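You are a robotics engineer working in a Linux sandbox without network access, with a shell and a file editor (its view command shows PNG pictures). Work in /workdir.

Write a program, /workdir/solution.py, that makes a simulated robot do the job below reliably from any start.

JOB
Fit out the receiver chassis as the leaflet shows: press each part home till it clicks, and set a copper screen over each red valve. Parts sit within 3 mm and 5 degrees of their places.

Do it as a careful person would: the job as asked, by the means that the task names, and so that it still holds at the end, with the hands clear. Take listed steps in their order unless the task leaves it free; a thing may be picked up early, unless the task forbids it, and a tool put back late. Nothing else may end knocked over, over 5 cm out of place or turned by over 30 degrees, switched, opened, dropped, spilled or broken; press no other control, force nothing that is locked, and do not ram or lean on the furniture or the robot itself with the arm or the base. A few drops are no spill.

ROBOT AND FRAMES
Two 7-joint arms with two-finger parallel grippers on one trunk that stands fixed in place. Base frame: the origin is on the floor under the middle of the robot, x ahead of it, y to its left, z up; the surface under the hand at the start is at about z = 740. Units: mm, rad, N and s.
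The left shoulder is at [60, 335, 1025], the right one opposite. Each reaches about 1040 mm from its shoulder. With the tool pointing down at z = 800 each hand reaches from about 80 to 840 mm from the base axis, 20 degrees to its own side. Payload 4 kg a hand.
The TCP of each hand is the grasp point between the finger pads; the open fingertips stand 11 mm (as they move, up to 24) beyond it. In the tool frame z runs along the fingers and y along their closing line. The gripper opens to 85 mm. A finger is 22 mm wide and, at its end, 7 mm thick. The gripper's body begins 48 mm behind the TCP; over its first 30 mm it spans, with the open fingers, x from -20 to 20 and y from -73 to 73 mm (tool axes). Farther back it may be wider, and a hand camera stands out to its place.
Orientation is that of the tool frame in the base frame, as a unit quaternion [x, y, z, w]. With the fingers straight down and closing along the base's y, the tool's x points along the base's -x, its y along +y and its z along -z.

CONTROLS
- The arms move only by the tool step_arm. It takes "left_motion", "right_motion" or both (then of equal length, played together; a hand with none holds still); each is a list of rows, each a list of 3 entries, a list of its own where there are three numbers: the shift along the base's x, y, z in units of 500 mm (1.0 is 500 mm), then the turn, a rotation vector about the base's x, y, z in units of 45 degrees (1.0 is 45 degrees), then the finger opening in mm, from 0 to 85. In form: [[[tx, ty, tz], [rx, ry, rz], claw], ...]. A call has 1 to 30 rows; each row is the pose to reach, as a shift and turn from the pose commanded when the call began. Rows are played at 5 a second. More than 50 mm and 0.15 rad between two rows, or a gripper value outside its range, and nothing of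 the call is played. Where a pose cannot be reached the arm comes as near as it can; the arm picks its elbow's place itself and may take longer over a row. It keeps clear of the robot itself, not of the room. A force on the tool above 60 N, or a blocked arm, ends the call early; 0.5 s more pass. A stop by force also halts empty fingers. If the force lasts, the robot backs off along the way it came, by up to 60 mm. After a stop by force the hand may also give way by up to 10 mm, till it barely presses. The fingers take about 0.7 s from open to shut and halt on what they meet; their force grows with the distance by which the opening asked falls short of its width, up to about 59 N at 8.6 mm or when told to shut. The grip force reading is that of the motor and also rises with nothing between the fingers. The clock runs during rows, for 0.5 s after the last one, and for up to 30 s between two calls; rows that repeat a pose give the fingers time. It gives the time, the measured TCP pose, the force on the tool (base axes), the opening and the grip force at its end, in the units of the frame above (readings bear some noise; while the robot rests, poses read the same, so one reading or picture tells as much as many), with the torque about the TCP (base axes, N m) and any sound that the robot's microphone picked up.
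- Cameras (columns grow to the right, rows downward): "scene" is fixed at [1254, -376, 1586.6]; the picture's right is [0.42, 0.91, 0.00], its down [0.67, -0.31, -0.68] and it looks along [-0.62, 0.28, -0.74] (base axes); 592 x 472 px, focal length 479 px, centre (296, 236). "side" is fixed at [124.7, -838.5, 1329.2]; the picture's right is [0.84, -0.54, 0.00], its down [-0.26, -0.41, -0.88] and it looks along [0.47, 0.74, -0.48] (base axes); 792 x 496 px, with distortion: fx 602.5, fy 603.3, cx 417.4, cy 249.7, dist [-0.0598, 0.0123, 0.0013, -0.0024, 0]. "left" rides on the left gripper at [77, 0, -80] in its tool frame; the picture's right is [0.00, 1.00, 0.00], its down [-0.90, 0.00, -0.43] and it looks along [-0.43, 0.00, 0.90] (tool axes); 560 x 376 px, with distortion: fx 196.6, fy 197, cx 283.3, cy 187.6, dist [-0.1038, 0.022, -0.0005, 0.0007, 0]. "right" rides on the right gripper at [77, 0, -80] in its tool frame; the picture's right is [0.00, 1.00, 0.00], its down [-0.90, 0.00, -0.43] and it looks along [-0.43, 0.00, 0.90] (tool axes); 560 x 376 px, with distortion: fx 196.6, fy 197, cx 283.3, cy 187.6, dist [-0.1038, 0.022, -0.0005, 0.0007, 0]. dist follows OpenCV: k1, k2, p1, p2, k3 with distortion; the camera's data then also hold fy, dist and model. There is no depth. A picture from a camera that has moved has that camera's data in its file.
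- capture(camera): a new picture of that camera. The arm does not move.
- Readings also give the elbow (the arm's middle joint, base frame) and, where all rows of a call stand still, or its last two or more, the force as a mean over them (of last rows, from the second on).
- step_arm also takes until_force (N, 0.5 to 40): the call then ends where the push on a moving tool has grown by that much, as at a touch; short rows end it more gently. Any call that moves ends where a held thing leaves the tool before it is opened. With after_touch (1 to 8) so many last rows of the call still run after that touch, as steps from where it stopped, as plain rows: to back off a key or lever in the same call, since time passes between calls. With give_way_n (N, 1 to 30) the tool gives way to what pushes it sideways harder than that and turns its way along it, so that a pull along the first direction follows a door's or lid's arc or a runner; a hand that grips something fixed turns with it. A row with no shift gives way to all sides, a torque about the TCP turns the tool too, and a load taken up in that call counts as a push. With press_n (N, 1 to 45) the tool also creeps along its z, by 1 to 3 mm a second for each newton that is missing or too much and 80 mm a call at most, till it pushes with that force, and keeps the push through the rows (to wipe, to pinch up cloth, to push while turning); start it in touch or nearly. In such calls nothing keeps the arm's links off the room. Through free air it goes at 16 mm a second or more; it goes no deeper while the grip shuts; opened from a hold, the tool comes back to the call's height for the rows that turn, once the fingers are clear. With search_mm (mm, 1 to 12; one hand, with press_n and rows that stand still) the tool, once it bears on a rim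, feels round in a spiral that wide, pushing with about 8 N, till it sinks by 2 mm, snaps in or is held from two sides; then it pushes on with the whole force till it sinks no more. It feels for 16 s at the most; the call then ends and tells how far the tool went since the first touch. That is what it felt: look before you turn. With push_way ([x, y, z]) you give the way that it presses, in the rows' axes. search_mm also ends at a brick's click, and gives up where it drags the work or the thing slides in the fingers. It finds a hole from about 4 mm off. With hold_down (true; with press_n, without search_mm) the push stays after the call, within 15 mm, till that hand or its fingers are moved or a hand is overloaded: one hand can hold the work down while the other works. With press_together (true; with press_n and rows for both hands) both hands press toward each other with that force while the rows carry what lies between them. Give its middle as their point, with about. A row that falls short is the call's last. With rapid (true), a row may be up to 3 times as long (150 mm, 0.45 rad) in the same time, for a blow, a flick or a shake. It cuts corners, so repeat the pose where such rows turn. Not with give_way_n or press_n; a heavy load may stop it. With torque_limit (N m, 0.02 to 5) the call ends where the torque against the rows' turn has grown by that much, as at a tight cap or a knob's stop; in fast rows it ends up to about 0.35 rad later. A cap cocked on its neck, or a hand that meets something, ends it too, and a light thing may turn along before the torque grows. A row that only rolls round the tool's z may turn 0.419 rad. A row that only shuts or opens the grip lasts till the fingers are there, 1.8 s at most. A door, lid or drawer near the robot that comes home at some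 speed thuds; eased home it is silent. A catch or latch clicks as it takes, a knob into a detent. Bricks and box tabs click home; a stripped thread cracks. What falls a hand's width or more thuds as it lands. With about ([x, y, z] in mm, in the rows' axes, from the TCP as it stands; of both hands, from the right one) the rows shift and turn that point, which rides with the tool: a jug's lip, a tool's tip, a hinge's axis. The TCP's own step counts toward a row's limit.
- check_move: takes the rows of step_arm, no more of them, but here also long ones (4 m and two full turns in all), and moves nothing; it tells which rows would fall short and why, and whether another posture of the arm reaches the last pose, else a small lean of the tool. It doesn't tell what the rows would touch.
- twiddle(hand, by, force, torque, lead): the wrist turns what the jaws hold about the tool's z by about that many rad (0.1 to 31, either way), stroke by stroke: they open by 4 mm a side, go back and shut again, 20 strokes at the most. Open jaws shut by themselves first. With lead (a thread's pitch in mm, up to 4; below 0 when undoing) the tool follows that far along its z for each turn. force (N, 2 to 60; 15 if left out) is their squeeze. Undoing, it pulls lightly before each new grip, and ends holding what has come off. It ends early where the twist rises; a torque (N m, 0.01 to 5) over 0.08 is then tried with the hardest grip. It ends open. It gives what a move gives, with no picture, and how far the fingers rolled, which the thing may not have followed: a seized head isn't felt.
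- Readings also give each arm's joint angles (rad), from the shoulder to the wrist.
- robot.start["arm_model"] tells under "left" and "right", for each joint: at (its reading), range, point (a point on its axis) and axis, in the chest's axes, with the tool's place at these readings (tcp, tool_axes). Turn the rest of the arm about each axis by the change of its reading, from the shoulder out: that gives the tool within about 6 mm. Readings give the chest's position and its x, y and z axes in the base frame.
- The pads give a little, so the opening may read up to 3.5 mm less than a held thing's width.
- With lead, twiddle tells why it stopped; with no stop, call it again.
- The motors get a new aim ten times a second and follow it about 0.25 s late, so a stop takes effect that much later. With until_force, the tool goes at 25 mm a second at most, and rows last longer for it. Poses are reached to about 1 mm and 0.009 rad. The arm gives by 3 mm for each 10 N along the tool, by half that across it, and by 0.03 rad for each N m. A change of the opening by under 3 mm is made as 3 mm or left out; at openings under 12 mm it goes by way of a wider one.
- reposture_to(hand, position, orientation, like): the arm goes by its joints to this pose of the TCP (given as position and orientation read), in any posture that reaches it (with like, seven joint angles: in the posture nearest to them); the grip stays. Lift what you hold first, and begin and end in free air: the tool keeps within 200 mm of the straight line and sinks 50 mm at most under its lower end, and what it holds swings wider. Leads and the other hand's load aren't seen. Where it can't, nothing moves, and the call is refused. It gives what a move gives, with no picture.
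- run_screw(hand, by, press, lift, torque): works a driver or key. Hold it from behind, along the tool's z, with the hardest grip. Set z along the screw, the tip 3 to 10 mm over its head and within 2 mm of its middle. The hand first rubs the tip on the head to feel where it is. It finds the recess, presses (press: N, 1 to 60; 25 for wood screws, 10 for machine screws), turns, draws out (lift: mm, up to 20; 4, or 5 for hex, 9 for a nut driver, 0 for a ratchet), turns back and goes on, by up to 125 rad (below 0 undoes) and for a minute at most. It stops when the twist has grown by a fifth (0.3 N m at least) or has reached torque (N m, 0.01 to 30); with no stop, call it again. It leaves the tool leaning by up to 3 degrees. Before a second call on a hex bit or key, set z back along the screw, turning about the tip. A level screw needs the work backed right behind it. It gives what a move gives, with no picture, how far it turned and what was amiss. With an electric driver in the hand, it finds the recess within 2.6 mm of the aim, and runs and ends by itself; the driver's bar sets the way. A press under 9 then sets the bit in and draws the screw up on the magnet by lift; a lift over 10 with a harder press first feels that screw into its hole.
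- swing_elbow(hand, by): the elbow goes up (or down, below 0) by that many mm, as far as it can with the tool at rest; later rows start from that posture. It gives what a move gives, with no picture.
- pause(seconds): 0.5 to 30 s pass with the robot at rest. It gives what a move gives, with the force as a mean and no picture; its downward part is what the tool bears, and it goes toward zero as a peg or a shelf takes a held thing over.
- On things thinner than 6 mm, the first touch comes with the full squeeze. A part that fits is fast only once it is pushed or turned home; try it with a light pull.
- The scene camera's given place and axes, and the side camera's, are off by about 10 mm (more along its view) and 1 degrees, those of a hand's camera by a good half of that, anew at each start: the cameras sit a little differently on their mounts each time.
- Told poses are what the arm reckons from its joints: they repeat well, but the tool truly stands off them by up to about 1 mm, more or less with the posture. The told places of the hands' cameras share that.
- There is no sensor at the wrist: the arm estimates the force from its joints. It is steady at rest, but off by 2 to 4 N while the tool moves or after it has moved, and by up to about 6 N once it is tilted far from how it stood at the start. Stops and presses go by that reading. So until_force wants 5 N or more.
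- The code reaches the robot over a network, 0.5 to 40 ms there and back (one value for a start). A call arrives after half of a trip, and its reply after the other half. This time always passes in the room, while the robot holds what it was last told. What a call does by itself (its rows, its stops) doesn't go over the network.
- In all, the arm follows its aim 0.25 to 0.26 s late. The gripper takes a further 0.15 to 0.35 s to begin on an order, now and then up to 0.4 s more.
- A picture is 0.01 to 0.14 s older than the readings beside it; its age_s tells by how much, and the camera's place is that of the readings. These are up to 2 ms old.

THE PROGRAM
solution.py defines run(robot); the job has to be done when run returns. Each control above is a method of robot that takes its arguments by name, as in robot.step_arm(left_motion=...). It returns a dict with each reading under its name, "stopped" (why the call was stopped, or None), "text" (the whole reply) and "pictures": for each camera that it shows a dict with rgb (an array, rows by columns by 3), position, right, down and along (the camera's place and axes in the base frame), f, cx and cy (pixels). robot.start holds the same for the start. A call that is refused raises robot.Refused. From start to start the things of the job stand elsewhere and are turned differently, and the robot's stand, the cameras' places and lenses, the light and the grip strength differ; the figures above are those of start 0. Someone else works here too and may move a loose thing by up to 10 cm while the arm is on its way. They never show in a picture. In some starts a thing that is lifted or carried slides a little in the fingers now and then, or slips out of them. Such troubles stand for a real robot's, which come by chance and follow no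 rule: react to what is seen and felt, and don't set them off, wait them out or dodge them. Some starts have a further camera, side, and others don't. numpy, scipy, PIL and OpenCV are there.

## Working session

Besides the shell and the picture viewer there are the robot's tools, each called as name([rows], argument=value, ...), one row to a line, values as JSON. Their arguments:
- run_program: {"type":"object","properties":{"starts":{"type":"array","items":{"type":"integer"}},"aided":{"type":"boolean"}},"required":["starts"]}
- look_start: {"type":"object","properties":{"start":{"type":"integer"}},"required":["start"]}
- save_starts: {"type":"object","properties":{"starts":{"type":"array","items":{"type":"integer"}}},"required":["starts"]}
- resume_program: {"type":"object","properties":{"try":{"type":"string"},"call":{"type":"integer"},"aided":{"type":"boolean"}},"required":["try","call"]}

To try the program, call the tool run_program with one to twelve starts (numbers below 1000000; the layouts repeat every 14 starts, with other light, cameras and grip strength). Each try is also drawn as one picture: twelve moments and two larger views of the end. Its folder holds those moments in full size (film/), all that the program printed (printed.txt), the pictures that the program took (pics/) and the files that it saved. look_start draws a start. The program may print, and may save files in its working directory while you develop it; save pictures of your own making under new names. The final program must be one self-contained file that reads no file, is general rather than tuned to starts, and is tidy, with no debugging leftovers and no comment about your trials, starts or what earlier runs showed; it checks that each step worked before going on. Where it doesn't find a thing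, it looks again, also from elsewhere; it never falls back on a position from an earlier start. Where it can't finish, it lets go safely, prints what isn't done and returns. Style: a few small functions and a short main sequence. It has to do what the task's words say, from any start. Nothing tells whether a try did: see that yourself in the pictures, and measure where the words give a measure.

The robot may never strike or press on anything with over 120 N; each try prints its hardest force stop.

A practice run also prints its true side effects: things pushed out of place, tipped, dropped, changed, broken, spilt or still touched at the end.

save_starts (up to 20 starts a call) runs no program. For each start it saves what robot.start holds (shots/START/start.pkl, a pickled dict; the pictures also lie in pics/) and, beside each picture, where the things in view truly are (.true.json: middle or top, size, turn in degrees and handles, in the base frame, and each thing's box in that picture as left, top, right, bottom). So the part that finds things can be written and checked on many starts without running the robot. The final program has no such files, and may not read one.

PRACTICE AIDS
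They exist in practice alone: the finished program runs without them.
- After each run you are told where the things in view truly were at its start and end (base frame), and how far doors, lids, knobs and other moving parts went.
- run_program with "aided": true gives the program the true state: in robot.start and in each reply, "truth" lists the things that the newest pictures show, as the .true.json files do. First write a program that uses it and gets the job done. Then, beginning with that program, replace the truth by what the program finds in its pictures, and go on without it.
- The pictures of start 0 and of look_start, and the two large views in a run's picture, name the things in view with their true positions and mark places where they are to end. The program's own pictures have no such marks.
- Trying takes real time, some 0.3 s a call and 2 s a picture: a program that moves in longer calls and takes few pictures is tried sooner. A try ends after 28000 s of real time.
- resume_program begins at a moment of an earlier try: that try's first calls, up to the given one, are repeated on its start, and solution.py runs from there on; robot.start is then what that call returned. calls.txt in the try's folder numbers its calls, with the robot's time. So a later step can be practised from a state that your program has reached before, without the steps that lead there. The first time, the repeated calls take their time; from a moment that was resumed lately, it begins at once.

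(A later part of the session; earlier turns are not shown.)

```bash
cd /workdir; cat src/g_parts.py src/h_scene.py
```

```text
from f_colours import *

# --------------------------------------------------------------------- parts
# A part's frame: origin in the middle of its lower end, z along it toward its top.

RANDOM = np.random.default_rng(0)


class Kind:
    """Shape and colours of a kind of part; a row of the profile is height, radius and the colour up to there."""

    def __init__(self, name, profile, square=False):
        self.name, self.square = name, square
        rows, colours = [(0., 0.)], []
        for height, radius, colour in profile:
            count = int(np.hypot(height - rows[-1][0], radius - rows[-1][1]) / 5) + 1
            rows += list(np.linspace(rows[-1], (height, radius), count + 1)[1:])
            colours += [COLOUR_INDEX[colour]] * count
        self.heights, self.radii = np.array(rows).T
        self.length, self.radius = self.heights.max(), self.radii.max()
        self.middle = UP * self.length / 2
        circle = level(np.arange(24) * np.pi / 12)
        stretch = np.where(square & (self.radii[:, None] > 7), np.abs(circle).max(-1), 1)
        corners = (self.radii[:, None] / stretch)[..., None] * circle + self.heights[:, None, None] * UP
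        a, b = corners, np.roll(corners, -1, 1)
        self.hull = corners[np.isin(self.heights, [row[0] for row in profile] + [self.heights[len(rows) // 2]]), ::3].reshape(-1, 3)
        self.centres = (a[:-1] + a[1:] + b[:-1] + b[1:]).reshape(-1, 3) / 4
        self.areas = np.cross(b[:-1] - a[1:], b[1:] - a[:-1]).reshape(-1, 3) / 2
        self.colours = np.repeat(colours, 24)
        faces = np.arange(len(self.colours)).reshape(-1, 24)
        self.edge_faces = np.r_[np.c_[faces[:-1].ravel(), faces[1:].ravel()], np.c_[faces.ravel(), np.roll(faces, 1, 1).ravel()]]
        self.edge_ends = np.stack([np.r_[a[1:-1], a[:-1]].reshape(-1, 3), np.r_[b[1:-1], a[1:]].reshape(-1, 3)], 1)
        wide = self.heights[self.radii > 0.93 * self.radius]
        self.grip_zone = np.arange(wide.min(), wide.max() + 1)
        chance = norm(self.areas) * (self.colours != ANY) * np.where(square & (self.areas[:, 2] > 0), 3, 1)
        self.sample = np.searchsorted(np.cumsum(chance), (np.arange(160) + RANDOM.random(160)) / 160 * chance.sum())
        self.main = np.bincount(self.colours[self.sample]).argmax()

    def lowest(self, T):
        """Height of the lowest point of parts in the poses T."""
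        spread = np.abs(T[..., 2, :2]).sum(-1) if self.square else norm(T[..., 2, :2])
        return T[..., 2, 3] + (T[..., 2, 2, None] * self.heights - spread[..., None] * self.radii).min(-1)

    def telling(self, normals):
        """Which faces show the part's own colours; the can's metal does so only where it faces up."""
        return (normals[..., 2] > 0.6) | (not self.square)

    def holds(self, points, margin=0.):
        """Which points, given in the part's frame, lie inside it."""
        radial = np.abs(points[..., :2]).max(-1) if self.square else norm(points[..., :2])
        steps = np.maximum.accumulate(self.heights)
        return radial < np.interp(np.clip(points[..., 2], margin, None), steps, self.radii, 0, 0) - margin


def valve(name, length, colour):
    return Kind(name, [(0, 13, 'black'), (23, 13, 'black'), (31, 15.5, colour), (length - 17, 15.5, colour),
                       (length - 6, 11.7, colour), (length - 1.2, 5.2, colour), (length, 0, colour)])


def coil(name, colour):
    return Kind(name, [(0, 13, 'black'), (16.5, 13, 'black'), (16.5, 15, colour), (68, 15, colour), (68, 0, 'any')])


def knob(name, radius, colour):
    return Kind(name, [(0, radius, colour), (16, radius, colour), (20, 0.83 * radius, colour), (22, 0.465 * radius, colour),
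                       (22, 0, 'brass')])


RED, GOLD, CLEAR = valve('red valve', 84, 'red'), valve('gold valve', 78, 'gold'), valve('clear valve', 92, 'glass')
VALVES = RED, GOLD, CLEAR
BLUE, GREEN = coil('blue coil', 'blue'), coil('green coil', 'green')
LARGE_KNOB, SMALL_KNOB = knob('large knob', 21, 'brown'), knob('small knob', 14, 'black')
CAPACITOR = Kind('capacitor', [(0, 15, 'yellow'), (61.5, 15, 'yellow'), (61.5, 11.5, 'yellow'), (61.5, 0, 'any')])
CAN = Kind('square can', [(0, 16, 'metal'), (66, 16, 'metal'), (66, 5.5, 'metal'), (66.5, 3, 'black'), (66.5, 0, 'brass')], square=True)
SCREEN = Kind('copper screen', [(0, 21, 'copper'), (74, 21, 'copper'), (74, 0, 'copper')])
LAMP = Kind('lamp', [(0, 5.2, 'brass'), (14, 5.2, 'brass'), (14, 8, 'orange'), (26, 8, 'orange'), (29.8, 6.9, 'orange'),
                     (32.6, 4, 'orange'), (33.6, 0, 'orange')])
FUSE = Kind('fuse', [(0, 2.7, 'any'), (4, 2.7, 'any'), (16, 2.7, 'white'), (16, 9, 'white'), (31.6, 9, 'white'), (31.6, 0, 'white')])
KINDS = [RED, GREEN, BLUE, CAPACITOR, GOLD, SCREEN, CAN, CLEAR, LARGE_KNOB, SMALL_KNOB, LAMP, FUSE]


def agreement(kind, poses, views):
    """For each pose, the picture area that has the part's colours there, and all the area that can be seen."""
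    k = kind.sample
    centres = apply(poses, kind.centres[k])
    normals = unit(kind.areas[k]) @ np.swapaxes(poses[..., :3, :3], -1, -2)
    matching = seen = 1e-9
    for view in views:
        rays = view.eye - centres
        at = np.clip(view.project(centres).round().astype(int), 0, view.size - 1)
        inside = ((at > 0) & (at < view.size - 1)).all(-1) & (view.clear[at[..., 1], at[..., 0]] > 0)
        area = np.maximum((normals * rays).sum(-1), 0) / norm(rays) ** 3 * inside * kind.telling(normals)
        matching = matching + (area * view.chances[kind.colours[k], at[..., 1], at[..., 0]]).sum(-1) / 255
        seen = seen + area.sum(-1)
    return matching, seen


def evolve(score, poses, shift, swivel, rounds=7):
    """Improves poses by random steps that shrink; score may also mend the poses that it is given."""
    for k in range(rounds + 1):
        scores = score(poses)
        best = poses[np.argsort(-scores)[:10 if k < rounds / 2 else 4]]
        poses = best[np.arange(200) % len(best)]
        steps = RANDOM.normal(size=(2, 200, 3)) * 0.68 ** k * (np.arange(200) >= len(best))[:, None]
        poses = pose(poses[:, :3, 3] + steps[0] * shift, turn(steps[1] * swivel) @ poses[:, :3, :3])
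    return best[0]


def search(kind, views, spot, floor, standing):
    """Best pose of a part that lies or stands near a spot, with its lowest point between the two heights floor."""
    count, reach = (150, kind.radius / 2) if standing else (600, kind.length / 6)
    poses = pose(spot + RANDOM.normal(size=(count, 3)) * reach,
                 turn_z(RANDOM.uniform(-np.pi, np.pi, count)) @ turn_y((not standing) * np.pi / 2 + 0.12 * RANDOM.standard_t(2, count)))

    def score(poses):
        lowest = kind.lowest(poses @ pose(-kind.middle))
        poses[:, 2, 3] += np.clip(lowest, *floor) - lowest
        matching, seen = agreement(kind, poses @ pose(-kind.middle), views)
        return matching - 0.25 * seen
    return evolve(score, poses, 4., np.array([0.06, 0.06, 0.2])) @ pose(-kind.middle)


def outline(kind, T, view):
    """The part's edges in a view: points, their pixels, the normals there, and the colours inside and outside."""
    eye = point(inv(T), view.eye)
    front = (((eye - kind.centres) * kind.areas).sum(-1) > 0)[kind.edge_faces]
    faces = np.where(front[:, :1], kind.edge_faces, kind.edge_faces[:, ::-1])
    colours = np.where(kind.telling(unit(kind.areas) @ T[:3, :3].T), kind.colours, ANY)[faces]
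    rim = front[:, 0] != front[:, 1]
    ends, points = kind.edge_ends, kind.edge_ends.mean(1)
    keep = np.nonzero((rim | front[:, 0] & (colours[:, 0] != colours[:, 1])) & view.shows(apply(T, points)))[0]
    rays = points[keep, None] + unit(eye - points[keep])[:, None] * np.array([3, 6, 12, 24])[:, None]
    keep = keep[~kind.holds(rays, 0.3).any(1)]
    outward = np.where(rim[:, None], unit(kind.areas[faces]).sum(1), np.diff(kind.centres[faces], axis=1)[:, 0])[keep]
    pixels, normals = view.across(apply(T, points[keep]), unit(ends[keep, 1] - ends[keep, 0]) @ T[:3, :3].T,
                                  unit(outward) @ T[:3, :3].T)
    return points[keep], pixels, normals, colours[keep, 0], np.where(rim, ANY, colours[:, 1])[keep]


def part_edges(kind, T, view, reach):
    """Edges found within reach millimetres of where the pose puts them, and how many were looked for."""
    points, pixels, normals, inner, outer = outline(kind, T, view)
    span = max(1.5, reach * view.focal[0] / norm(view.eye - point(T, kind.middle)))
    steps = np.arange(-span - 3, span + 3.1, 0.5)
    at = pixels[:, None] + steps[:, None] * normals[:, None]
    rgb = cv2.remap(view.rgb, np.float32(at), None, cv2.INTER_LINEAR) if len(at) else np.zeros(at.shape[:2] + (3,))
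    at = np.clip(at.round().astype(int), 0, view.size - 1)
    chance = sum(sign * (colour != ANY)[:, None] * view.chances[colour[:, None], at[..., 1], at[..., 0]]
                 for sign, colour in ((1, inner), (-1, outer))) / 255
    drop = np.clip(chance[:, :-12] + chance[:, 2:-10] - chance[:, 10:-2] - chance[:, 12:], 0, 1.4) / 1.4
    light = rgb / (rgb.mean((1, 2), keepdims=True) + 15)
    offset, strength = peaks(norm(light[:, 7:-5] - light[:, 5:-7]) * (0.15 + drop), steps[6:-6])
    found = (strength > 0.02) & (view.clear[at[..., 1], at[..., 0]][:, 3:-3].min(1) > 0)
    return (points[found], (pixels + offset[:, None] * normals)[found], normals[found]), np.minimum(strength[found] / 0.15, 1)


def refine(kind, T, views, prior, reaches=(4, 2.5, 1.5)):
    """Fits the part's outline to the edges in the views; prior(T) gives further misses to keep small."""
    for reach in reaches:
        sightings = [(view, *part_edges(kind, T, view, reach)) for view in views]

        def moved(x):
            return T @ pose(kind.middle) @ nudge(x) @ pose(-kind.middle)

        def misses(x):
            return np.concatenate([[]] + [edge_misses(view, moved(x), edges) * weights for view, edges, weights in sightings])
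        T = moved(solve(misses, lambda x: np.r_[prior(moved(x)), x * 0.3]))
    return T


def quality(kind, T, views):
    """0 to 1: how well the colours and the edges in the views bear out the pose."""
    matching, seen = agreement(kind, T, views)
    found = sought = 0
    for view in views:
        edges, weights = part_edges(kind, T, view, 1.5)
        scale = norm(view.eye - point(T, kind.middle)) / view.focal[0]
        found += (weights * (np.abs(edge_misses(view, T, edges)) < max(1., 0.8 / scale))).sum()
        sought += np.where(np.minimum(*outline(kind, T, view)[3:]) == ANY, 0.3, 1).sum()
    return np.sqrt(matching / seen * min(found / max(sought, 25), 1))


def print_offset(T, views):
    """How much more print a capacitor shows on its upper half than on its lower one; its bold line is near the top."""
    heights, angles = np.arange(12., 51.), np.arange(48) * np.pi / 24
    normals = level(angles) @ T[:3, :3].T
    points = apply(T, heights[:, None] * UP)[:, None] + CAPACITOR.radius * normals
    offset = 0.
    for view in views:
        rays = view.eye - points
        shown = view.shows(points).all(0) & ((unit(rays) * normals).sum(-1).min(0) > 0.35)
        light = view.lookup(view.rgb[..., 0], view.project(points[:, shown])) + 5.
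        ink = np.clip(0.85 - light / np.percentile(light, 70, 0), 0, 0.3) if shown.any() else light
        offset += (ink[-12:].sum() - ink[:12].sum()) * 100 / norm(rays).mean()
    return offset


def screw_offset(T, views):
    """How much more a lying can's upper end shows the dark ring round its screw than its lower end does."""
    circle, offset = level(np.arange(12) * np.pi / 6), 0.
    for view in views:
        for height, side in ((CAN.length, 1), (0, -1)):
            ring, face = (apply(T, radius * circle + height * UP) for radius in (4, 10))
            facing = side * unit(view.eye - ring[0]) @ T[:3, 2]
            if facing > 0.25 and view.shows(face).all():
                ring, face = (view.lookup(view.rgb[..., 0], view.project(points)) + 5. for points in (ring, face))
                offset += side * facing * (0.8 - np.percentile(ring, 30) / np.median(face))
    return offset
from g_parts import *

# --------------------------------------------------------------------- scene

TRAY_TOP = 748.
TRAY_HALF = np.array([150., 110.])
TRAY_RINGS = {1: [(100, 75, 19), (100, 0, 19), (5, 75, 19), (-90, 75, 19), (5, -75, 19)],
              -1: [(100, 0, 19), (100, -75, 19), (-89, 75, 12), (-89, -74, 10)]}
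LEAFLET_HALF, LEAFLET_DEPTH, LEAFLET_SLOPE = 210., 152., 1.7
CHASSIS_BLOCKS = [((-5, 0), (100, 175), 0.), ((62, 122), (17, 38), 55.), ((62, 122), (26, 24), 50.)]
GOOD_FIT, POOR_FIT = 0.65, 0.48


class Place:
    """Where a part belongs: x and y on the chassis, the height of its seat, and its socket's height and width."""

    def __init__(self, kind, x, y, rim, width, seat=0.):
        self.kind, self.at, self.rim, self.width, self.seat = kind, (x, y), rim, width, seat


STEPS = [  # as the leaflet numbers them, from 2 to 10
    [Place(LARGE_KNOB, -67, 78, 16, 12, 3), Place(SMALL_KNOB, -67, 10, 16, 12, 3), Place(SMALL_KNOB, -67, -46.2, 16, 12, 3)],
    [Place(FUSE, -67, -150, 14, 18), Place(LAMP, -67, -100, 10, 21)],
    [Place(CAPACITOR, 65, -30, 8, 37), Place(CAPACITOR, 65, -90, 8, 37)],
    [Place(CAN, 0, 30, 6.3, 50), Place(CAN, 0, -90, 6.3, 50)],
    [Place(BLUE, -67, 150, 9, 36), Place(GREEN, 0, 150, 9, 36)],
    [Place(RED, 0, 90, 9, 36), Place(RED, 0, -30, 9, 36)],
    [Place(SCREEN, 0, 90, 9, 36), Place(SCREEN, 0, -30, 9, 36)],
    [Place(GOLD, 0, -150, 9, 36)],
    [Place(CLEAR, 65, 30, 9, 36), Place(CLEAR, 65, -150, 9, 36)]]
PLACES = sum(STEPS, [])
UPRIGHT_ONLY = (CAN, LARGE_KNOB, SMALL_KNOB)


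class Part:
    """A part and where it was last seen."""

    def __init__(self, kind, T):
        self.kind, self.pose, self.place, self.fit = kind, T, None, 0.

    @property
    def middle(self):
        return point(self.pose, self.kind.middle)

    @property
    def corners(self):
        return apply(self.pose, self.kind.hull)

    def prism(self):
        axis, radius = self.pose[:3, 2], self.kind.radius
        upright = abs(axis[2]) > 0.97
        frame = on_table(*self.middle[:2], heading(self.pose[:3, 0] if upright and self.kind.square else axis), 0.)
        rounding = 0. if self.kind.square else radius * axis[2] ** 2
        half = np.array([self.kind.length / 2 * norm(axis[:2]) + radius * abs(axis[2]), radius])
        return prism(frame, 0, 0, self.corners[:, 2].max(), half - rounding, rounding)


def end_over_end(kind):
    return pose(2 * kind.middle, turn_y(np.pi))


def share(views, colours, points):
    """The chance that the points have one of the colours, as a mean over the views that show them."""
    total, count = 0., 1e-6
    for view in views:
        pixels, weight = view.project(points), 1e5 / norm(points - view.eye) ** 2
        total = total + weight * sum(view.lookup(view.chances[COLOUR_INDEX[colour]], pixels) / 255 for colour in colours)
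        count = count + weight * view.lookup(view.clear, pixels)
    return total / (count + 0.1)


def fit_board(views, guesses, colour, edge, outward):
    """The level pose that has the colour on the inner side of a board's edge, and wood on the outer side."""
    def score(poses):
        inner, outer = (apply(poses, np.vstack([edge + side * d * outward for d in (3, 9)])) for side in (-1, 1))
        return (share(views, [colour], inner) * share(views, ['wood'], outer)).mean(-1)
    best = evolve(score, guesses, np.array([5., 5., 0.]), 0.03 * UP, rounds=4)
    return best if score(best) > 0.1 else None


class Scene:
    """All that is known of the table."""

    def __init__(self, chassis):
        self.chassis, self.parts, self.trays, self.leaflet, self.table = chassis, [], {}, None, None
        self.busy_hand, self.setbacks, self.detours = None, 0, 0

    def uncharted(self, hand=None):
        """Obstacles to keep clear of where it is not known what stands there."""
        return self.obstacles(None, hand) + [prism(np.eye(4), 0, 0, TRAY_TOP + 90, (3000, 3000))]

    def chart(self, views):
        """Finds the table's outline, the trays and the leaflet."""
        cells = apply(self.chassis, grid(np.arange(-400, 500, 8), np.arange(-800, 800, 8), [TABLE - CHASSIS_TOP]))
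        wood = (share(views, ['wood', 'tray'], cells) > 0.6).reshape(-1, 200).astype(np.uint8)
        labels = cv2.connectedComponents(cv2.morphologyEx(wood, cv2.MORPH_OPEN, np.ones((5, 5))))[1].ravel()
        self.table = cv2.convexHull(np.float32(cells[(labels > 0) & (np.bincount(labels)[labels] > 300), :2]))
        along = np.linspace(-0.9, 0.9, 7)
        rim = np.r_[grid([-1, 1], along, [0]), grid(along, [-1, 1], [0])]
        for side in (1, -1):
            guess = self.chassis @ pose([0, 340 * side, TRAY_TOP - CHASSIS_TOP])
            near = sorted(views, key=lambda view: norm(view.eye - guess[:3, 3]))[:4]
            tray = fit_board(near, around(guess, 72, 9, np.arange(-16, 17, 4)), 'tray', rim * [*TRAY_HALF, 0], np.trunc(rim))
            if tray is not None:
                self.trays[side] = tray
        rise = unit(np.array([1, 0, LEAFLET_SLOPE]))
        rim = np.r_[grid([0], np.linspace(-0.95, 0.95, 15)), grid([20, 50, 80, 110], [-1, 1])]
        edge = rim[:, :1] * rise + rim[:, 1:] * [0, LEAFLET_HALF, 0]
        guess = self.chassis @ pose([220, 0, TABLE - CHASSIS_TOP])
        near = sorted(views, key=lambda view: norm(view.eye - guess[:3, 3]))[:8]
        self.leaflet = fit_board(near, around(guess, 63, 9, np.arange(-16, 17, 4)), 'white', edge,
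                                 np.where(rim[:, :1] > 0, rim[:, 1:] * [0, 1, 0], [-1, 0, 0]))

    def inland(self, points):
        """How far points lie within the table's outline."""
        corners = self.table[:, 0]
        sides = unit(np.roll(corners, -1, 0) - corners)
        return ((points[..., None, :2] - corners) * (sides[:, ::-1] * [-1, 1])).sum(-1).min(-1)

    def tray_edge(self, points):
        """How far points lie within a tray's outline."""
        depths = [(TRAY_HALF - np.abs(apply(inv(tray), points)[..., :2])).min(-1) for tray in self.trays.values()]
        return np.max(depths + [np.full(points.shape[:-1], -99.)], 0)

    def support(self, points):
        """Height of the table, tray or chassis under points."""
        local = apply(inv(self.chassis), points) - CHASSIS_MIDDLE
        return np.where((np.abs(local[..., :2]) < CHASSIS_HALF).all(-1), CHASSIS_TOP, np.where(self.tray_edge(points) > 0, TRAY_TOP, TABLE))

    def floor(self, spot):
        """Lowest and highest level on which a thing can rest near a spot."""
        levels = self.support(spot + CUBE * 25)
        if self.support(spot[None]) == CHASSIS_TOP:
            return CHASSIS_TOP, CHASSIS_TOP + 9
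        return levels.min(), levels[levels < CHASSIS_TOP].max(initial=TABLE)

    def uprights(self):
        """The chassis with its transformer, and the leaflet: pairs of a prism and its corners."""
        pairs = [(prism(self.chassis, *middle, top, half), apply(self.chassis, CUBE * [*half, top / 2 + 22] + [*middle, top / 2 - 22]))
                 for middle, half, top in CHASSIS_BLOCKS]
        if self.leaflet is None:
            return pairs + [(prism(self.chassis, 290, 0, 150, (150, 280), slope=1.2), np.zeros((0, 3)))]
        half = LEAFLET_DEPTH / 2
        board = grid(np.linspace(0, LEAFLET_DEPTH, 6), np.linspace(-1, 1, 9) * LEAFLET_HALF) @ [[1, 0, LEAFLET_SLOPE], [0, 1, 0]]
        return pairs + [(prism(self.leaflet, half - 4, 0, half * LEAFLET_SLOPE, (half, LEAFLET_HALF + 5), slope=LEAFLET_SLOPE),
                         apply(self.leaflet, board))]

    def fixtures(self):
        """Prisms for the table, the robot's trunk, the chassis with its sockets, the leaflet and the trays."""
        prisms = [prism(np.eye(4), 0, 0, TABLE, (3000, 3000)), prism(np.eye(4), 0, 0, 1100, (90, 400))]
        prisms += [block for block, corners in self.uprights()]
        prisms += [prism(self.chassis, *place.at, place.rim, radius=place.width / 2) for place in PLACES]
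        for side, tray in self.trays.items():
            prisms += [prism(tray, 0, 0, 0, TRAY_HALF + 1)] + [prism(tray, x, y, 8, radius=r) for x, y, r in TRAY_RINGS[side]]
        return prisms

    def obstacles(self, skip=None, hand=None):
        idle = [prism(np.eye(4), 220, -440 * SIDE[hand], 1500, radius=150)] if hand else []
        return self.fixtures() + idle + [part.prism() for part in self.parts if part is not skip]

    def loose(self):
        return [part for part in self.parts if part.place is None]

    def missing(self):
        """The kinds of the parts that have not been found, once for each."""
        needed, known = [place.kind for place in PLACES], [part.kind for part in self.parts]
        return [kind for kind in KINDS for _ in range(needed.count(kind) - known.count(kind))]

    def seat(self, place):
        return self.chassis @ pose([*place.at, place.seat])

    def fitted(self, place):
        return any(part.place is place for part in self.parts)

    def occupants(self, place):
        """The loose parts that are in the way at a place."""
        axis = apply(self.seat(place), np.linspace(0, place.kind.length, 12)[:, None] * UP)
        return [part for part in self.loose() if distances(axis, [part.prism()]).min() < place.kind.radius - 2]

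    def shifted_chassis(self, views):
        """The pose of the chassis if the views show that it has shifted, else None."""
        views = [view.without(part.corners for part in self.parts) for view in views]
        moved = fit_sockets(views, self.chassis, 1000)
        before, after = (sum(len(agreeing_edges(view, T)[0]) for view in views) for T in (self.chassis, moved))
        shift = norm(apply(moved, WALL_FOOT) - apply(self.chassis, WALL_FOOT)).max()
        note('  chassis', moved[:3, 3] - self.chassis[:3, 3], shift, before, after)  # dev
        return moved if after > 1.3 * before + 25 and shift > 1.8 else None

    def bodies(self, skip=()):
        """All that can hide a part: the prisms, and the corners of each."""
        return zip(*self.uprights(), *[(part.prism(), part.corners) for part in self.parts if part not in skip])

    def unknown(self, view):
        """The view without the floor and without all that is known."""
        labels = [apply(tray, CUBE * [9, 47, 0] - [139, 0, 0]) for tray in self.trays.values()]
        plate = [] if self.leaflet is None else [apply(self.leaflet, grid(np.linspace(5, 230, 5), np.linspace(-215, 215, 9), [3]))]
        view = view.without([*list(self.bodies())[1], *labels, *plate])
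        rays = view.rays()
        hits = view.eye + rays * (TABLE - view.eye[2]) / np.minimum(rays[..., 2:], -0.01)
        view.clear &= cv2.resize(np.uint8(self.inland(hits) > 0), view.size)
        return view

    def sight(self, view, points, skip=()):
        """The view without the things that stand before any of these points."""
        rays = points[:, None] + np.arange(8, 200, 8)[:, None] * unit(view.eye - points)[:, None]
        prisms, bodies = self.bodies(skip)
        hiding = distances(rays.reshape(-1, 3), prisms).min(0) < -1
        return view.without(corners for corners, hides in zip(bodies, hiding) if hides)

    def best_views(self, views, points, skip=()):
        """The four views that show these points best."""
        def worth(view):
            return view.shows(points).mean() ** 2 / norm(view.eye - points.mean(0))
        views = [self.sight(view, points, skip) for view in sorted(views, key=worth)[-6:]]
        return [view for view in sorted(views, key=worth)[-4:] if worth(view) > 0]

    def settle(self, kind, T, views, skip=None, trust=0.5):
        """Refines the pose of a part at rest: level on one surface, unless it is seen to be propped on something."""
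        middle, down = point(T, kind.middle), np.abs(T[2, :3] * [1, 1, 1 if kind.square else 0.8]).argmax()
        floor = np.array(self.floor(middle))

        def lean(T):
            return np.delete(T[2, :3], down) if down == 2 or kind.square else T[2, 2:3]

        def near(T):
            return (point(T, kind.middle) - middle) * trust
        free = refine(kind, T, views, lambda T: np.r_[near(T), 4 * (kind.lowest(T) - np.clip(kind.lowest(T), *floor))])
        base = floor[np.abs(floor - kind.lowest(free)).argmin()]
        height = base + (kind.length / 2 if down == 2 else kind.radius)
        flat = refine(kind, free, views, lambda T: np.r_[near(T), 7 * (point(T, kind.middle)[2] - height), 1000 * lean(T)], (3, 1.5))
        props = [each for each in self.obstacles(skip) if each[6] > base + 2]
        propped = norm(lean(free)) > 0.06 and distances(Part(kind, free).corners, props).min() < 4
        return free if propped and quality(kind, free, views) > quality(kind, flat, views) + 0.02 else flat

    def identify(self, kind, T, views, skip=None):
        """The part in this pose, settled and with its ends the right way round."""
        views = self.best_views(views, Part(kind, T).corners, [skip])
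        T = self.settle(kind, T, views, skip)
        if abs(T[2, 2]) < 0.7 and kind in (BLUE, GREEN):
            flipped = self.settle(kind, T @ pose(2 * kind.grip_zone.mean() * UP, turn_y(np.pi)), views, skip)
            T = max(T, flipped, key=lambda T: quality(kind, T, views))
        tell = {CAPACITOR: print_offset, CAN: screw_offset}.get(kind) if abs(T[2, 2]) < 0.7 else None
        part = Part(kind, T @ end_over_end(kind) if tell and tell(T, views) < 0 else T)
        part.fit = quality(kind, T, views)
        return part

    def find(self, kind, views):
        """A part of this kind that is not known yet; None if none is seen."""
        unknown = [self.unknown(view) for view in views]
        xs, ys = (np.arange(low, high, 5.) for low, high in zip(self.table.min((0, 1)), self.table.max((0, 1))))
        cells = grid(xs, ys, [0]).reshape(len(xs), len(ys), 3)
        cells[..., 2] = self.support(cells)
        valid, seeds = (self.inland(cells) > -5) & np.any([norm(cells - view.eye) < 420 for view in views], 0), []
        for standing, height in ((False, kind.radius * (1 + kind.square)), (True, kind.length * (1 if kind.square else 0.7))):
            chance = share(unknown, [list(COLOURS)[kind.main]], cells + UP * height) * valid
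            chance = cv2.GaussianBlur(chance, (0, 0), kind.radius / 12)
            chance -= 0.8 * cv2.GaussianBlur(chance, (0, 0), kind.radius / 2.5)
            tops = (chance == cv2.dilate(chance, np.ones((9, 9)))) & (chance > 0.05)
            seeds += [(value, standing, cell + UP * height) for value, cell in zip(chance[tops], cells[tops])]
        best = None
        for _, standing, spot in sorted(seeds, key=lambda seed: -seed[0])[:10]:
            if best and best.fit > GOOD_FIT and norm(spot - best.middle) > kind.length:
                continue
            bare = self.best_views(unknown, spot + CUBE * [10, 10, 5])
            part = self.identify(kind, search(kind, bare, spot, self.floor(spot), standing), views)
            part.fit = min(part.fit, quality(kind, part.pose, bare) + 0.1) * (0.9 if not standing and kind in UPRIGHT_ONLY else 1)
            if part.fit > (best.fit if best else POOR_FIT):
                best = part
        return best

    def take_stock(self, views):
        """Updates the loose parts that the views show well, and looks for the missing and the doubtful ones."""
        doubtful = []
        for part in self.loose():
            plain = self.best_views(views, part.corners, [part])
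            if sum(view.shows(part.corners).mean() for view in plain if norm(view.eye - part.middle) < 330) > 1.2:
                T = self.settle(part.kind, part.pose, plain, part)
                part.pose, part.fit = T, quality(part.kind, T, plain)
                doubtful += [part] if part.fit < GOOD_FIT else []
        self.parts = [part for part in self.parts if part not in doubtful]
        for kind in self.missing():
            self.parts += filter(None, [self.find(kind, views)])
        for part in doubtful:
            if part.kind in self.missing() and part.fit > POOR_FIT and all(norm(part.middle - other.middle) > 15 for other in self.parts):
                self.parts.append(part)
```

```bash
cd /workdir; cat src/i_plan.py src/j_look.py
```

```text
from h_scene import *
from collections import namedtuple
from functools import cache

# ------------------------------------------------------------------ planning
# A grasp is the tool's pose in the part's frame.

FINGER_GAP, BACK_OFF = 4.5, 45.
Move = namedtuple('Move', 'cost hand part start grasp width goal')


@cache
def side_grasps(kind):
    """Grasps across the part's widest stretch, their costs, and the width that the fingers meet."""
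    zone, step = kind.grip_zone, 2.5 if kind.length < 40 else 5.
    angle, side, across, height = grid(np.radians(np.arange(0, 151, 15)), [-1, 1], np.arange(-7.5, 15, 2.5),
                                       np.arange(zone[0] - 5, zone[-1] + 5, step)).T
    tips = pose(np.c_[across, 0 * across, height], turn_y(np.pi - angle) @ turn_z((side > 0) * np.pi))
    x, _, z = np.moveaxis(apply(inv(tips), zone[:, None] * UP), -1, 0)
    covered = (np.abs(x) < 9) & (z < -2) & (z > -30)
    length = covered.sum(1)
    depth, off_centre = (np.where(covered, value, 0).sum(1) / np.maximum(length, 1) for value in (-z, np.abs(x)))
    cost = 2 * np.maximum(1 - length / min(22, len(zone)), 0) + np.maximum(9 - depth, 0) * 0.1 + np.maximum(off_centre - 4, 0) * 0.15
    grasps, balls = tips @ pose(-fingertip(2 * kind.radius) * UP), gripper_balls(2 * kind.radius)
    body = balls[balls[:, 2] < -25]
    x, y, z = np.moveaxis(apply(grasps, body[:, :3]), -1, 0)
    gap = (np.max([-x - kind.radius, np.abs(y) - kind.radius, z - kind.length], 0) - body[:, 3]).min(1)
    keep = (length >= min(12, 0.45 * len(zone))) & ((angle > 0) | (side > 0)) & (gap > 0)
    return grasps[keep], cost[keep], 2 * kind.radius


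@cache
def end_grasps(kind):
    """Grasps by the two ends, which only serve to lay a part elsewhere."""
    side, dip, across = grid([-1, 1], [3, 4.5, 6, 9], [-5, 0, 5]).T
    R = axes([1, 0, 0], np.outer(side, [0, 1, 0]))
    tools = pose(np.c_[dip - fingertip(min(kind.length, 80)), across, 0 * dip] + kind.middle, R)
    return tools, 3 + (9 - dip) * 0.15 + np.abs(across) * 0.1, kind.length


def rolls(kind, T):
    """The part's frame turned about its axis in the ways that make no difference to it."""
    if kind.square:
        return T @ pose(R=turn_z(np.arange(4) * np.pi / 2))
    angles = np.arange(0, 360, 15) if abs(T[2, 2]) > 0.6 else [0, -8, 8, -16, 16, -30, 30]
    return pose(T[:3, 3], axes(T[:3, 2], [1e-3, 0, -1]) @ turn_z(np.radians(angles)))


def backed(tool):
    return tool @ pose(-BACK_OFF * UP)


def hover_height(kind, T, prisms):
    """How far to lift a part so that it is clear of its neighbours."""
    prisms = np.array(prisms)
    near = prisms[(distances(point(T, kind.middle), prisms) < kind.length / 2 + 30) & (prisms[:, 7] == 0)]
    return max(60., near[near[:, 6] < 1000, 6].max(initial=0) + 20 - kind.lowest(T))


def way_costs(hand, kind, T, grasps, width, prisms, least_gap=1.5):
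    """For each grasp and each roll of a part in the pose T, how hard it is to have the hand there (inf: impossible)."""
    tools = rolls(kind, T) @ grasps[:, None]
    cost = np.full(tools.shape[:2], np.inf)
    fit = (tools[..., 2, 2] < -0.35) & (np.abs(tools[..., 2, 1]) < 0.55)
    if fit.any():
        cost[fit] = postures(hand, tools[fit], hover_height(kind, T, prisms))[1].min(1) + 3 * tools[fit, 2, 1] ** 2
    balls = gripper_balls(width + 2 * FINGER_GAP)
    balls += np.where(balls[:, 2:3] < -15, [0, 0, 0, 2], [0, 0, 0.7, 0])
    for shift in (0, BACK_OFF):
        fit = cost < np.inf
        if fit.any():
            gap = clearance(tools[fit] @ pose(-shift * UP), balls, prisms, 8.)
            cost[fit] += np.where(gap < least_gap, np.inf, np.maximum(7 - gap, 0) ** 2 * 0.06)
    return cost


def takes(hands, scene, part, family, least_gap):
    """For each hand (and each end of a screen), the more promising grasps of a family with their costs and rolls."""
    kind, found = part.kind, []
    grasps, weakness, width = family(kind)
    for hand in hands if width + 2 * FINGER_GAP <= 85 else []:
        for T in [part.pose] + [part.pose @ end_over_end(kind)] * (kind is SCREEN):
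            cost = way_costs(hand, kind, T, grasps, width, scene.obstacles(part, hand), least_gap)
            roll, cost = cost.argmin(1), cost.min(1) + weakness + RANDOM.random(len(cost)) * scene.setbacks
            order = np.argsort(cost)[:np.isfinite(cost).sum()]
            slants = grasps[order, 2, :3].round(3) @ [1, 10, 100]
            if len(order):
                k = np.concatenate([order[slants == slant][:6] for slant in set(slants)])
                found.append((cost[k], hand, rolls(kind, T)[roll[k]], grasps[k], width))
    return found


def cheapest(options, scene, part, goal):
    """The best move that begins with one of the takes and ends with the part at the goal; None if there is none."""
    moves = []
    for cost, hand, starts, grasps, width in options:
        cost = cost + way_costs(hand, part.kind, goal, grasps, width, scene.obstacles(part, hand)).min(1)
        cost += np.arccos(-grasps[:, 2, 2]) ** 2 * (goal[2, 2] > 0.9) + 0.3 * (hand != scene.busy_hand)
        k = cost.argmin()
        moves.append(Move(cost[k], hand, part, starts[k], grasps[k], width, goal))
    return min((move for move in moves if move.cost < np.inf), key=lambda move: move.cost, default=None)


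def resting_poses(hands, scene, part, toward):
    """Poses on free, flat spots from which the part is likely to be taken with ease, the best first."""
    kind, prisms, poses = part.kind, np.array(scene.obstacles(part)), []
    spots = apply(scene.chassis, grid(np.arange(-170, 260, 15), np.arange(-600, 601, 15), [0]))
    spots[:, 2] = scene.support(spots)
    room = distances(spots + 3 * UP, prisms[1:]) + 1e3 * (prisms[1:, 6] < spots[:, 2:] + 1)
    room = np.min([room.min(1), scene.inland(spots) - 10, np.abs(scene.tray_edge(spots))], 0)
    for hand in hands:
        reaches = [norm(spots[:, :2] - shoulder(each)[:2]) for each in (hand, min(hands, key=lambda h: norm(shoulder(h) - part.middle)))]
        cost = (np.abs(reaches[0] - 560) / 150 + np.maximum(reaches[1] - 640, 0) / 40 + norm(shoulder(hand) - toward) / 200
                + np.maximum(kind.length / 2 + 30 - room, 0) / 6 + norm(spots - part.middle) / 400)
        cost[(room < kind.length / 2 + 3) | (norm(spots - part.middle) < 40)] = np.inf
        for _ in range(3):
            spot, value = spots[cost.argmin()], cost.min()
            cost[norm(spots - spot) < 80] = np.inf
            back = heading(shoulder(hand) - spot)
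            turns = [turn_z(back + yaw) @ turn_y(np.pi / 2) for yaw in (0, 0.7, -0.7)] if kind not in UPRIGHT_ONLY else []
            for k, R in enumerate([turn_z(back)] * (kind not in (LAMP, FUSE)) + turns):
                T = pose(spot, R) @ pose(-kind.middle)
                poses.append((value + 0.2 * k, raised(T, spot[2] - kind.lowest(T))))
    return [T for value, T in sorted(poses, key=lambda entry: entry[0]) if value < np.inf]


def detour(hands, scene, part, goal, options):
    """A move to a resting pose from which the part can go on to the goal, if there is a goal."""
    best = None
    for T in resting_poses(hands, scene, part, part.middle if goal is None else goal[:3, 3]) if options else []:
        move = cheapest(options, scene, part, T)
        if move and goal is not None:
            here, part.pose = part.pose, T
            onward = cheapest(takes(hands, scene, part, side_grasps, 1.5), scene, part, goal)
            part.pose, move = here, move._replace(cost=max(move.cost, onward.cost if onward else 50) + 1.5)
        if move and (best is None or move.cost < best.cost - 0.3):
            best = move
        if best and best.cost < min(option[0].min() for option in options) + 3.5:
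            break
    return best


def next_move(hands, scene, parts, goal):
    """The next move to get one of the parts to the goal (None: out of the way): that itself, a detour, or clearing a neighbour."""
    for least_gap in (1.5, -1.5, -5):
        options = {part: takes(hands, scene, part, side_grasps, least_gap) for part in parts}
        moves = [cheapest(options[part], scene, part, goal) for part in parts if goal is not None]
        if all(move is None or move.cost > 4.5 for move in moves):
            for part in parts if scene.detours < 3 else []:
                moves.append(detour(hands, scene, part, goal, options[part] + takes(hands, scene, part, end_grasps, least_gap)))
        if not any(moves):
            for other in sorted(scene.loose(), key=lambda other: norm(other.middle - parts[0].middle))[1:3]:
                if norm(other.middle - parts[0].middle) < 90 and scene.detours < 5:
                    moves.append(detour(hands, scene, other, None, takes(hands, scene, other, side_grasps, least_gap)))
        if any(moves):
            return min(filter(None, moves), key=lambda move: move.cost)
    return None
from i_plan import *

# ------------------------------------------------------------------- looking

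CALIBRATION_LOOKS = [(-70, 55, 200, 0), (0, -5, 195, 0), (0, -20, 215, 32), (90, -75, 200, 0)]
SURVEYS = [[(90, 250), (60, 490), (-150, 470), (-170, 230)],
           [(170, 90), (200, 370), (-30, 580), (-30, 350), (-190, 350), (-170, 80), (0, 80)]]


class Mishap(Exception):
    """A step did not work."""


class Misfit(Mishap):
    """A part did not go home in its socket."""


def use(arms, scene, hand):
    """The arm of this hand, with the other one out of its way."""
    for other in arms.values():
        if other.hand != hand and not park(other, scene.uncharted()):
            raise Mishap(f'the {other.hand} arm cannot get out of the way')
    scene.busy_hand = hand
    return arms[hand]


def working_hands(arms):
    return [hand for hand, arm in arms.items() if arm.wood is not None]


def survey(arm, scene, spots, sides):
    """Pictures of the table from high above."""
    views = [go_look(arm, point(scene.chassis, [x, y * side, -30]), 250, scene.uncharted(arm.hand)) for side in sides for x, y in spots]
    return [view for view in views if view]


def view_sockets(arm, scene, further):
    """Pictures of the chassis from several sides."""
    side = SIDE[arm.hand]
    views = [go_look(arm, point(scene.chassis, [-20, y * side, 0]), distance + further, scene.uncharted(arm.hand),
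                     np.radians(yaw) * side, slant) for y, yaw, distance, slant in CALIBRATION_LOOKS]
    return [view for view in views if view]


def find_chassis(robot, arms):
    """The scene with the chassis placed by its sockets, and the picture that showed them."""
    views = [View(picture) for picture in robot.start['pictures'].values()]
    for attempt in range(5):
        scene = Scene(spot_chassis(views))
        arm = use(arms, scene, min(arms, key=lambda hand: norm(shoulder(hand) - scene.chassis[:3, 3])))
        view = go_look(arm, scene.chassis[:3, 3], 230 + 40 * (attempt % 2), scene.uncharted(arm.hand), slant=10 * attempt)
        if view:
            views.append(view)
            scene.chassis = locate_sockets([view], [scene.chassis, spot_chassis([view])])
            note('chassis', scene.chassis[:3, 3], len(agreeing_edges(view, fit_sockets([view], scene.chassis))[0]))  # dev
            if len(agreeing_edges(view, fit_sockets([view], scene.chassis))[0]) > 250 - 20 * attempt:
                return scene, view
    raise Mishap('the chassis was not found')


def explore(robot, arms):
    """Calibrates the hand cameras on the chassis and finds what is on the table."""
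    scene, view = find_chassis(robot, arms)
    hands = [view.hand] + [hand for hand in arms if hand != view.hand and norm(shoulder(hand) - scene.chassis[:3, 3]) < 900]
    views = [view]
    for attempt in range(2):
        for hand in hands:
            arm, side = use(arms, scene, hand), SIDE[hand]
            views += view_sockets(arm, scene, 30 * attempt)
            views += survey(arm, scene, SURVEYS[attempt], [side] if len(hands) > 1 else [-side, side])
        trims, scene.chassis, sound = calibrate(views, scene.chassis)
        if sound:
            break
    else:
        raise Mishap('the cameras could not be calibrated on the chassis')
    for hand, trim in trims.items():
        own = [mask_gripper(view.correct(trim)) for view in views if view.hand == hand]
        arms[hand].trim, arms[hand].wood = trim, wood_tone(own, scene.chassis)
        for view in own:
            classify(view, arms[hand].wood)
    scene.chart(views)
    scene.take_stock(views)
    keep('scene', None, scene.chassis, views, scene=(scene.trays, scene.leaflet, scene.table), parts=[(p.kind.name, p.pose) for p in scene.parts], trims=trims)  # dev
    note('explored', scene.chassis[:3, 3], np.degrees(heading(scene.chassis[:3, 0])), list(scene.trays), scene.leaflet is not None, 'missing', [k.name for k in scene.missing()], np.array([p.fit * 10 for p in scene.parts]))  # dev
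    return scene


def follow_chassis(arm, scene):
    """Looks at the sockets again and, if the chassis has shifted, moves it and its fitted parts in the scene."""
    views = view_sockets(arm, scene, 40)
    moved = scene.shifted_chassis(views) if views else None
    keep('follow', None, scene.chassis, views)  # dev
    if moved is not None:
        note('  CHASSIS MOVED')  # dev
        for part in scene.parts:
            part.pose = moved @ inv(scene.chassis) @ part.pose if part.place else part.pose
        scene.chassis = moved


def see(arm):
    return classify(arm.look(), arm.wood)


def view_spot(arm, scene, spot):
    """Pictures of a spot from three sides."""
    spot, outward = np.r_[spot[:2], scene.support(spot[None]) + 15], heading(spot - shoulder(arm.hand))
    views = [go_look(arm, spot + 55 * level(outward + angle), 240, scene.uncharted(arm.hand)) for angle in (-1.2, np.pi, 1.2)]
    return [classify(view, arm.wood) for view in views if view]


def look_near(arms, scene, spot):
    """Takes stock of what lies around a spot."""
    hand = min(working_hands(arms), key=lambda hand: norm(shoulder(hand) - spot) - 150 * (hand == scene.busy_hand))
    views = view_spot(use(arms, scene, hand), scene, spot)
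    known = list(scene.parts)  # dev
    if views:
        scene.take_stock(views)
    for part in scene.parts:  # dev
        if part not in known or norm(part.middle - spot) < 30:  # dev
            keep('again', part.kind, part.pose, views)  # dev
            note('  near:', part.kind.name, part.middle, part.pose[:3, 2] * 10, part.fit, truth_of(part.kind, part.pose))  # dev
    note('  looked', len(views), 'missing', [k.name for k in scene.missing()])  # dev


def look_everywhere(arms, scene, kind):
    """Surveys the whole table again, from new places first, until no part of this kind is missing."""
    hands = working_hands(arms)
    for spots in SURVEYS[::-1]:
        for hand in sorted(hands, key=lambda hand: hand != scene.busy_hand):
            if kind in scene.missing():
                arm = use(arms, scene, hand)
                views = survey(arm, scene, spots, [SIDE[hand]] if len(hands) > 1 else [-1, 1])
                scene.take_stock([classify(view, arm.wood) for view in views])
                note('everywhere; missing', [k.name for k in scene.missing()])  # dev


def look_closely(scene, part, T, views):
    """The pose of a part, expected at T, as close views show it."""
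    kind, views = part.kind, scene.best_views(views, part.corners, [part])
    found = scene.settle(kind, T, views, part)
    matching, seen = agreement(kind, T, views)
    keep('close', kind, found, views, nominal=T)  # dev
    note('  close', point(found, kind.middle) - part.middle, np.degrees(angle_between(found[:3, 2], T[:3, 2])), 'q', quality(kind, found, views), matching / seen, truth_of(kind, found))  # dev
    fit, shift = quality(kind, found, views), point(found, kind.middle) - part.middle
    if fit < POOR_FIT and matching > 0.4 * seen / (1 + 0.4 * scene.setbacks):
        return T
    if fit < (GOOD_FIT if norm(shift) > 5 else POOR_FIT):
        raise Mishap('the part is not where it was')
    trust = 1 if norm(shift) > 5 else 0.2 if T[2, 2] > 0.99 else 0.6 if fit > part.fit - 0.12 else 0.3
    return pose((trust - 1) * shift) @ (found if kind.square else pose(found[:3, 3], axes(found[:3, 2], T[:3, 0])))


def seat_lean(scene, part, views):
    """The way that a fitted valve leans, in radians; for any part, notes how well the views show it at its place."""
    seat, kind = scene.seat(part.place), part.kind
    views = scene.best_views(views, part.corners, [part])

    def score(poses):
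        poses[:, :3, 3] = seat[:3, 3]
        matching, seen = agreement(kind, poses, views)
        return matching - 0.25 * seen
    starts = [seat] + [evolve(score, seat[None], 0., np.array([0.08, 0.08, 0.]), rounds=4)] * (kind in VALVES)
    fits = [refine(kind, T, views, lambda T: (T[:3, 3] - seat[:3, 3]) * [8, 8, 4], (5, 3, 2, 1.5)) for T in starts]
    part.fit, T = max(((quality(kind, T, views), T) for T in fits), key=lambda fit: fit[0])
    keep('seat', kind, T, views, seat=seat)  # dev
    note('  seat', len(views), 'tilt', np.degrees(T[:2, 2]), 'q', part.fit, truth_of(kind, seat))  # dev
    return T[:3, 2] * [1, 1, 0] * (kind in VALVES)
```

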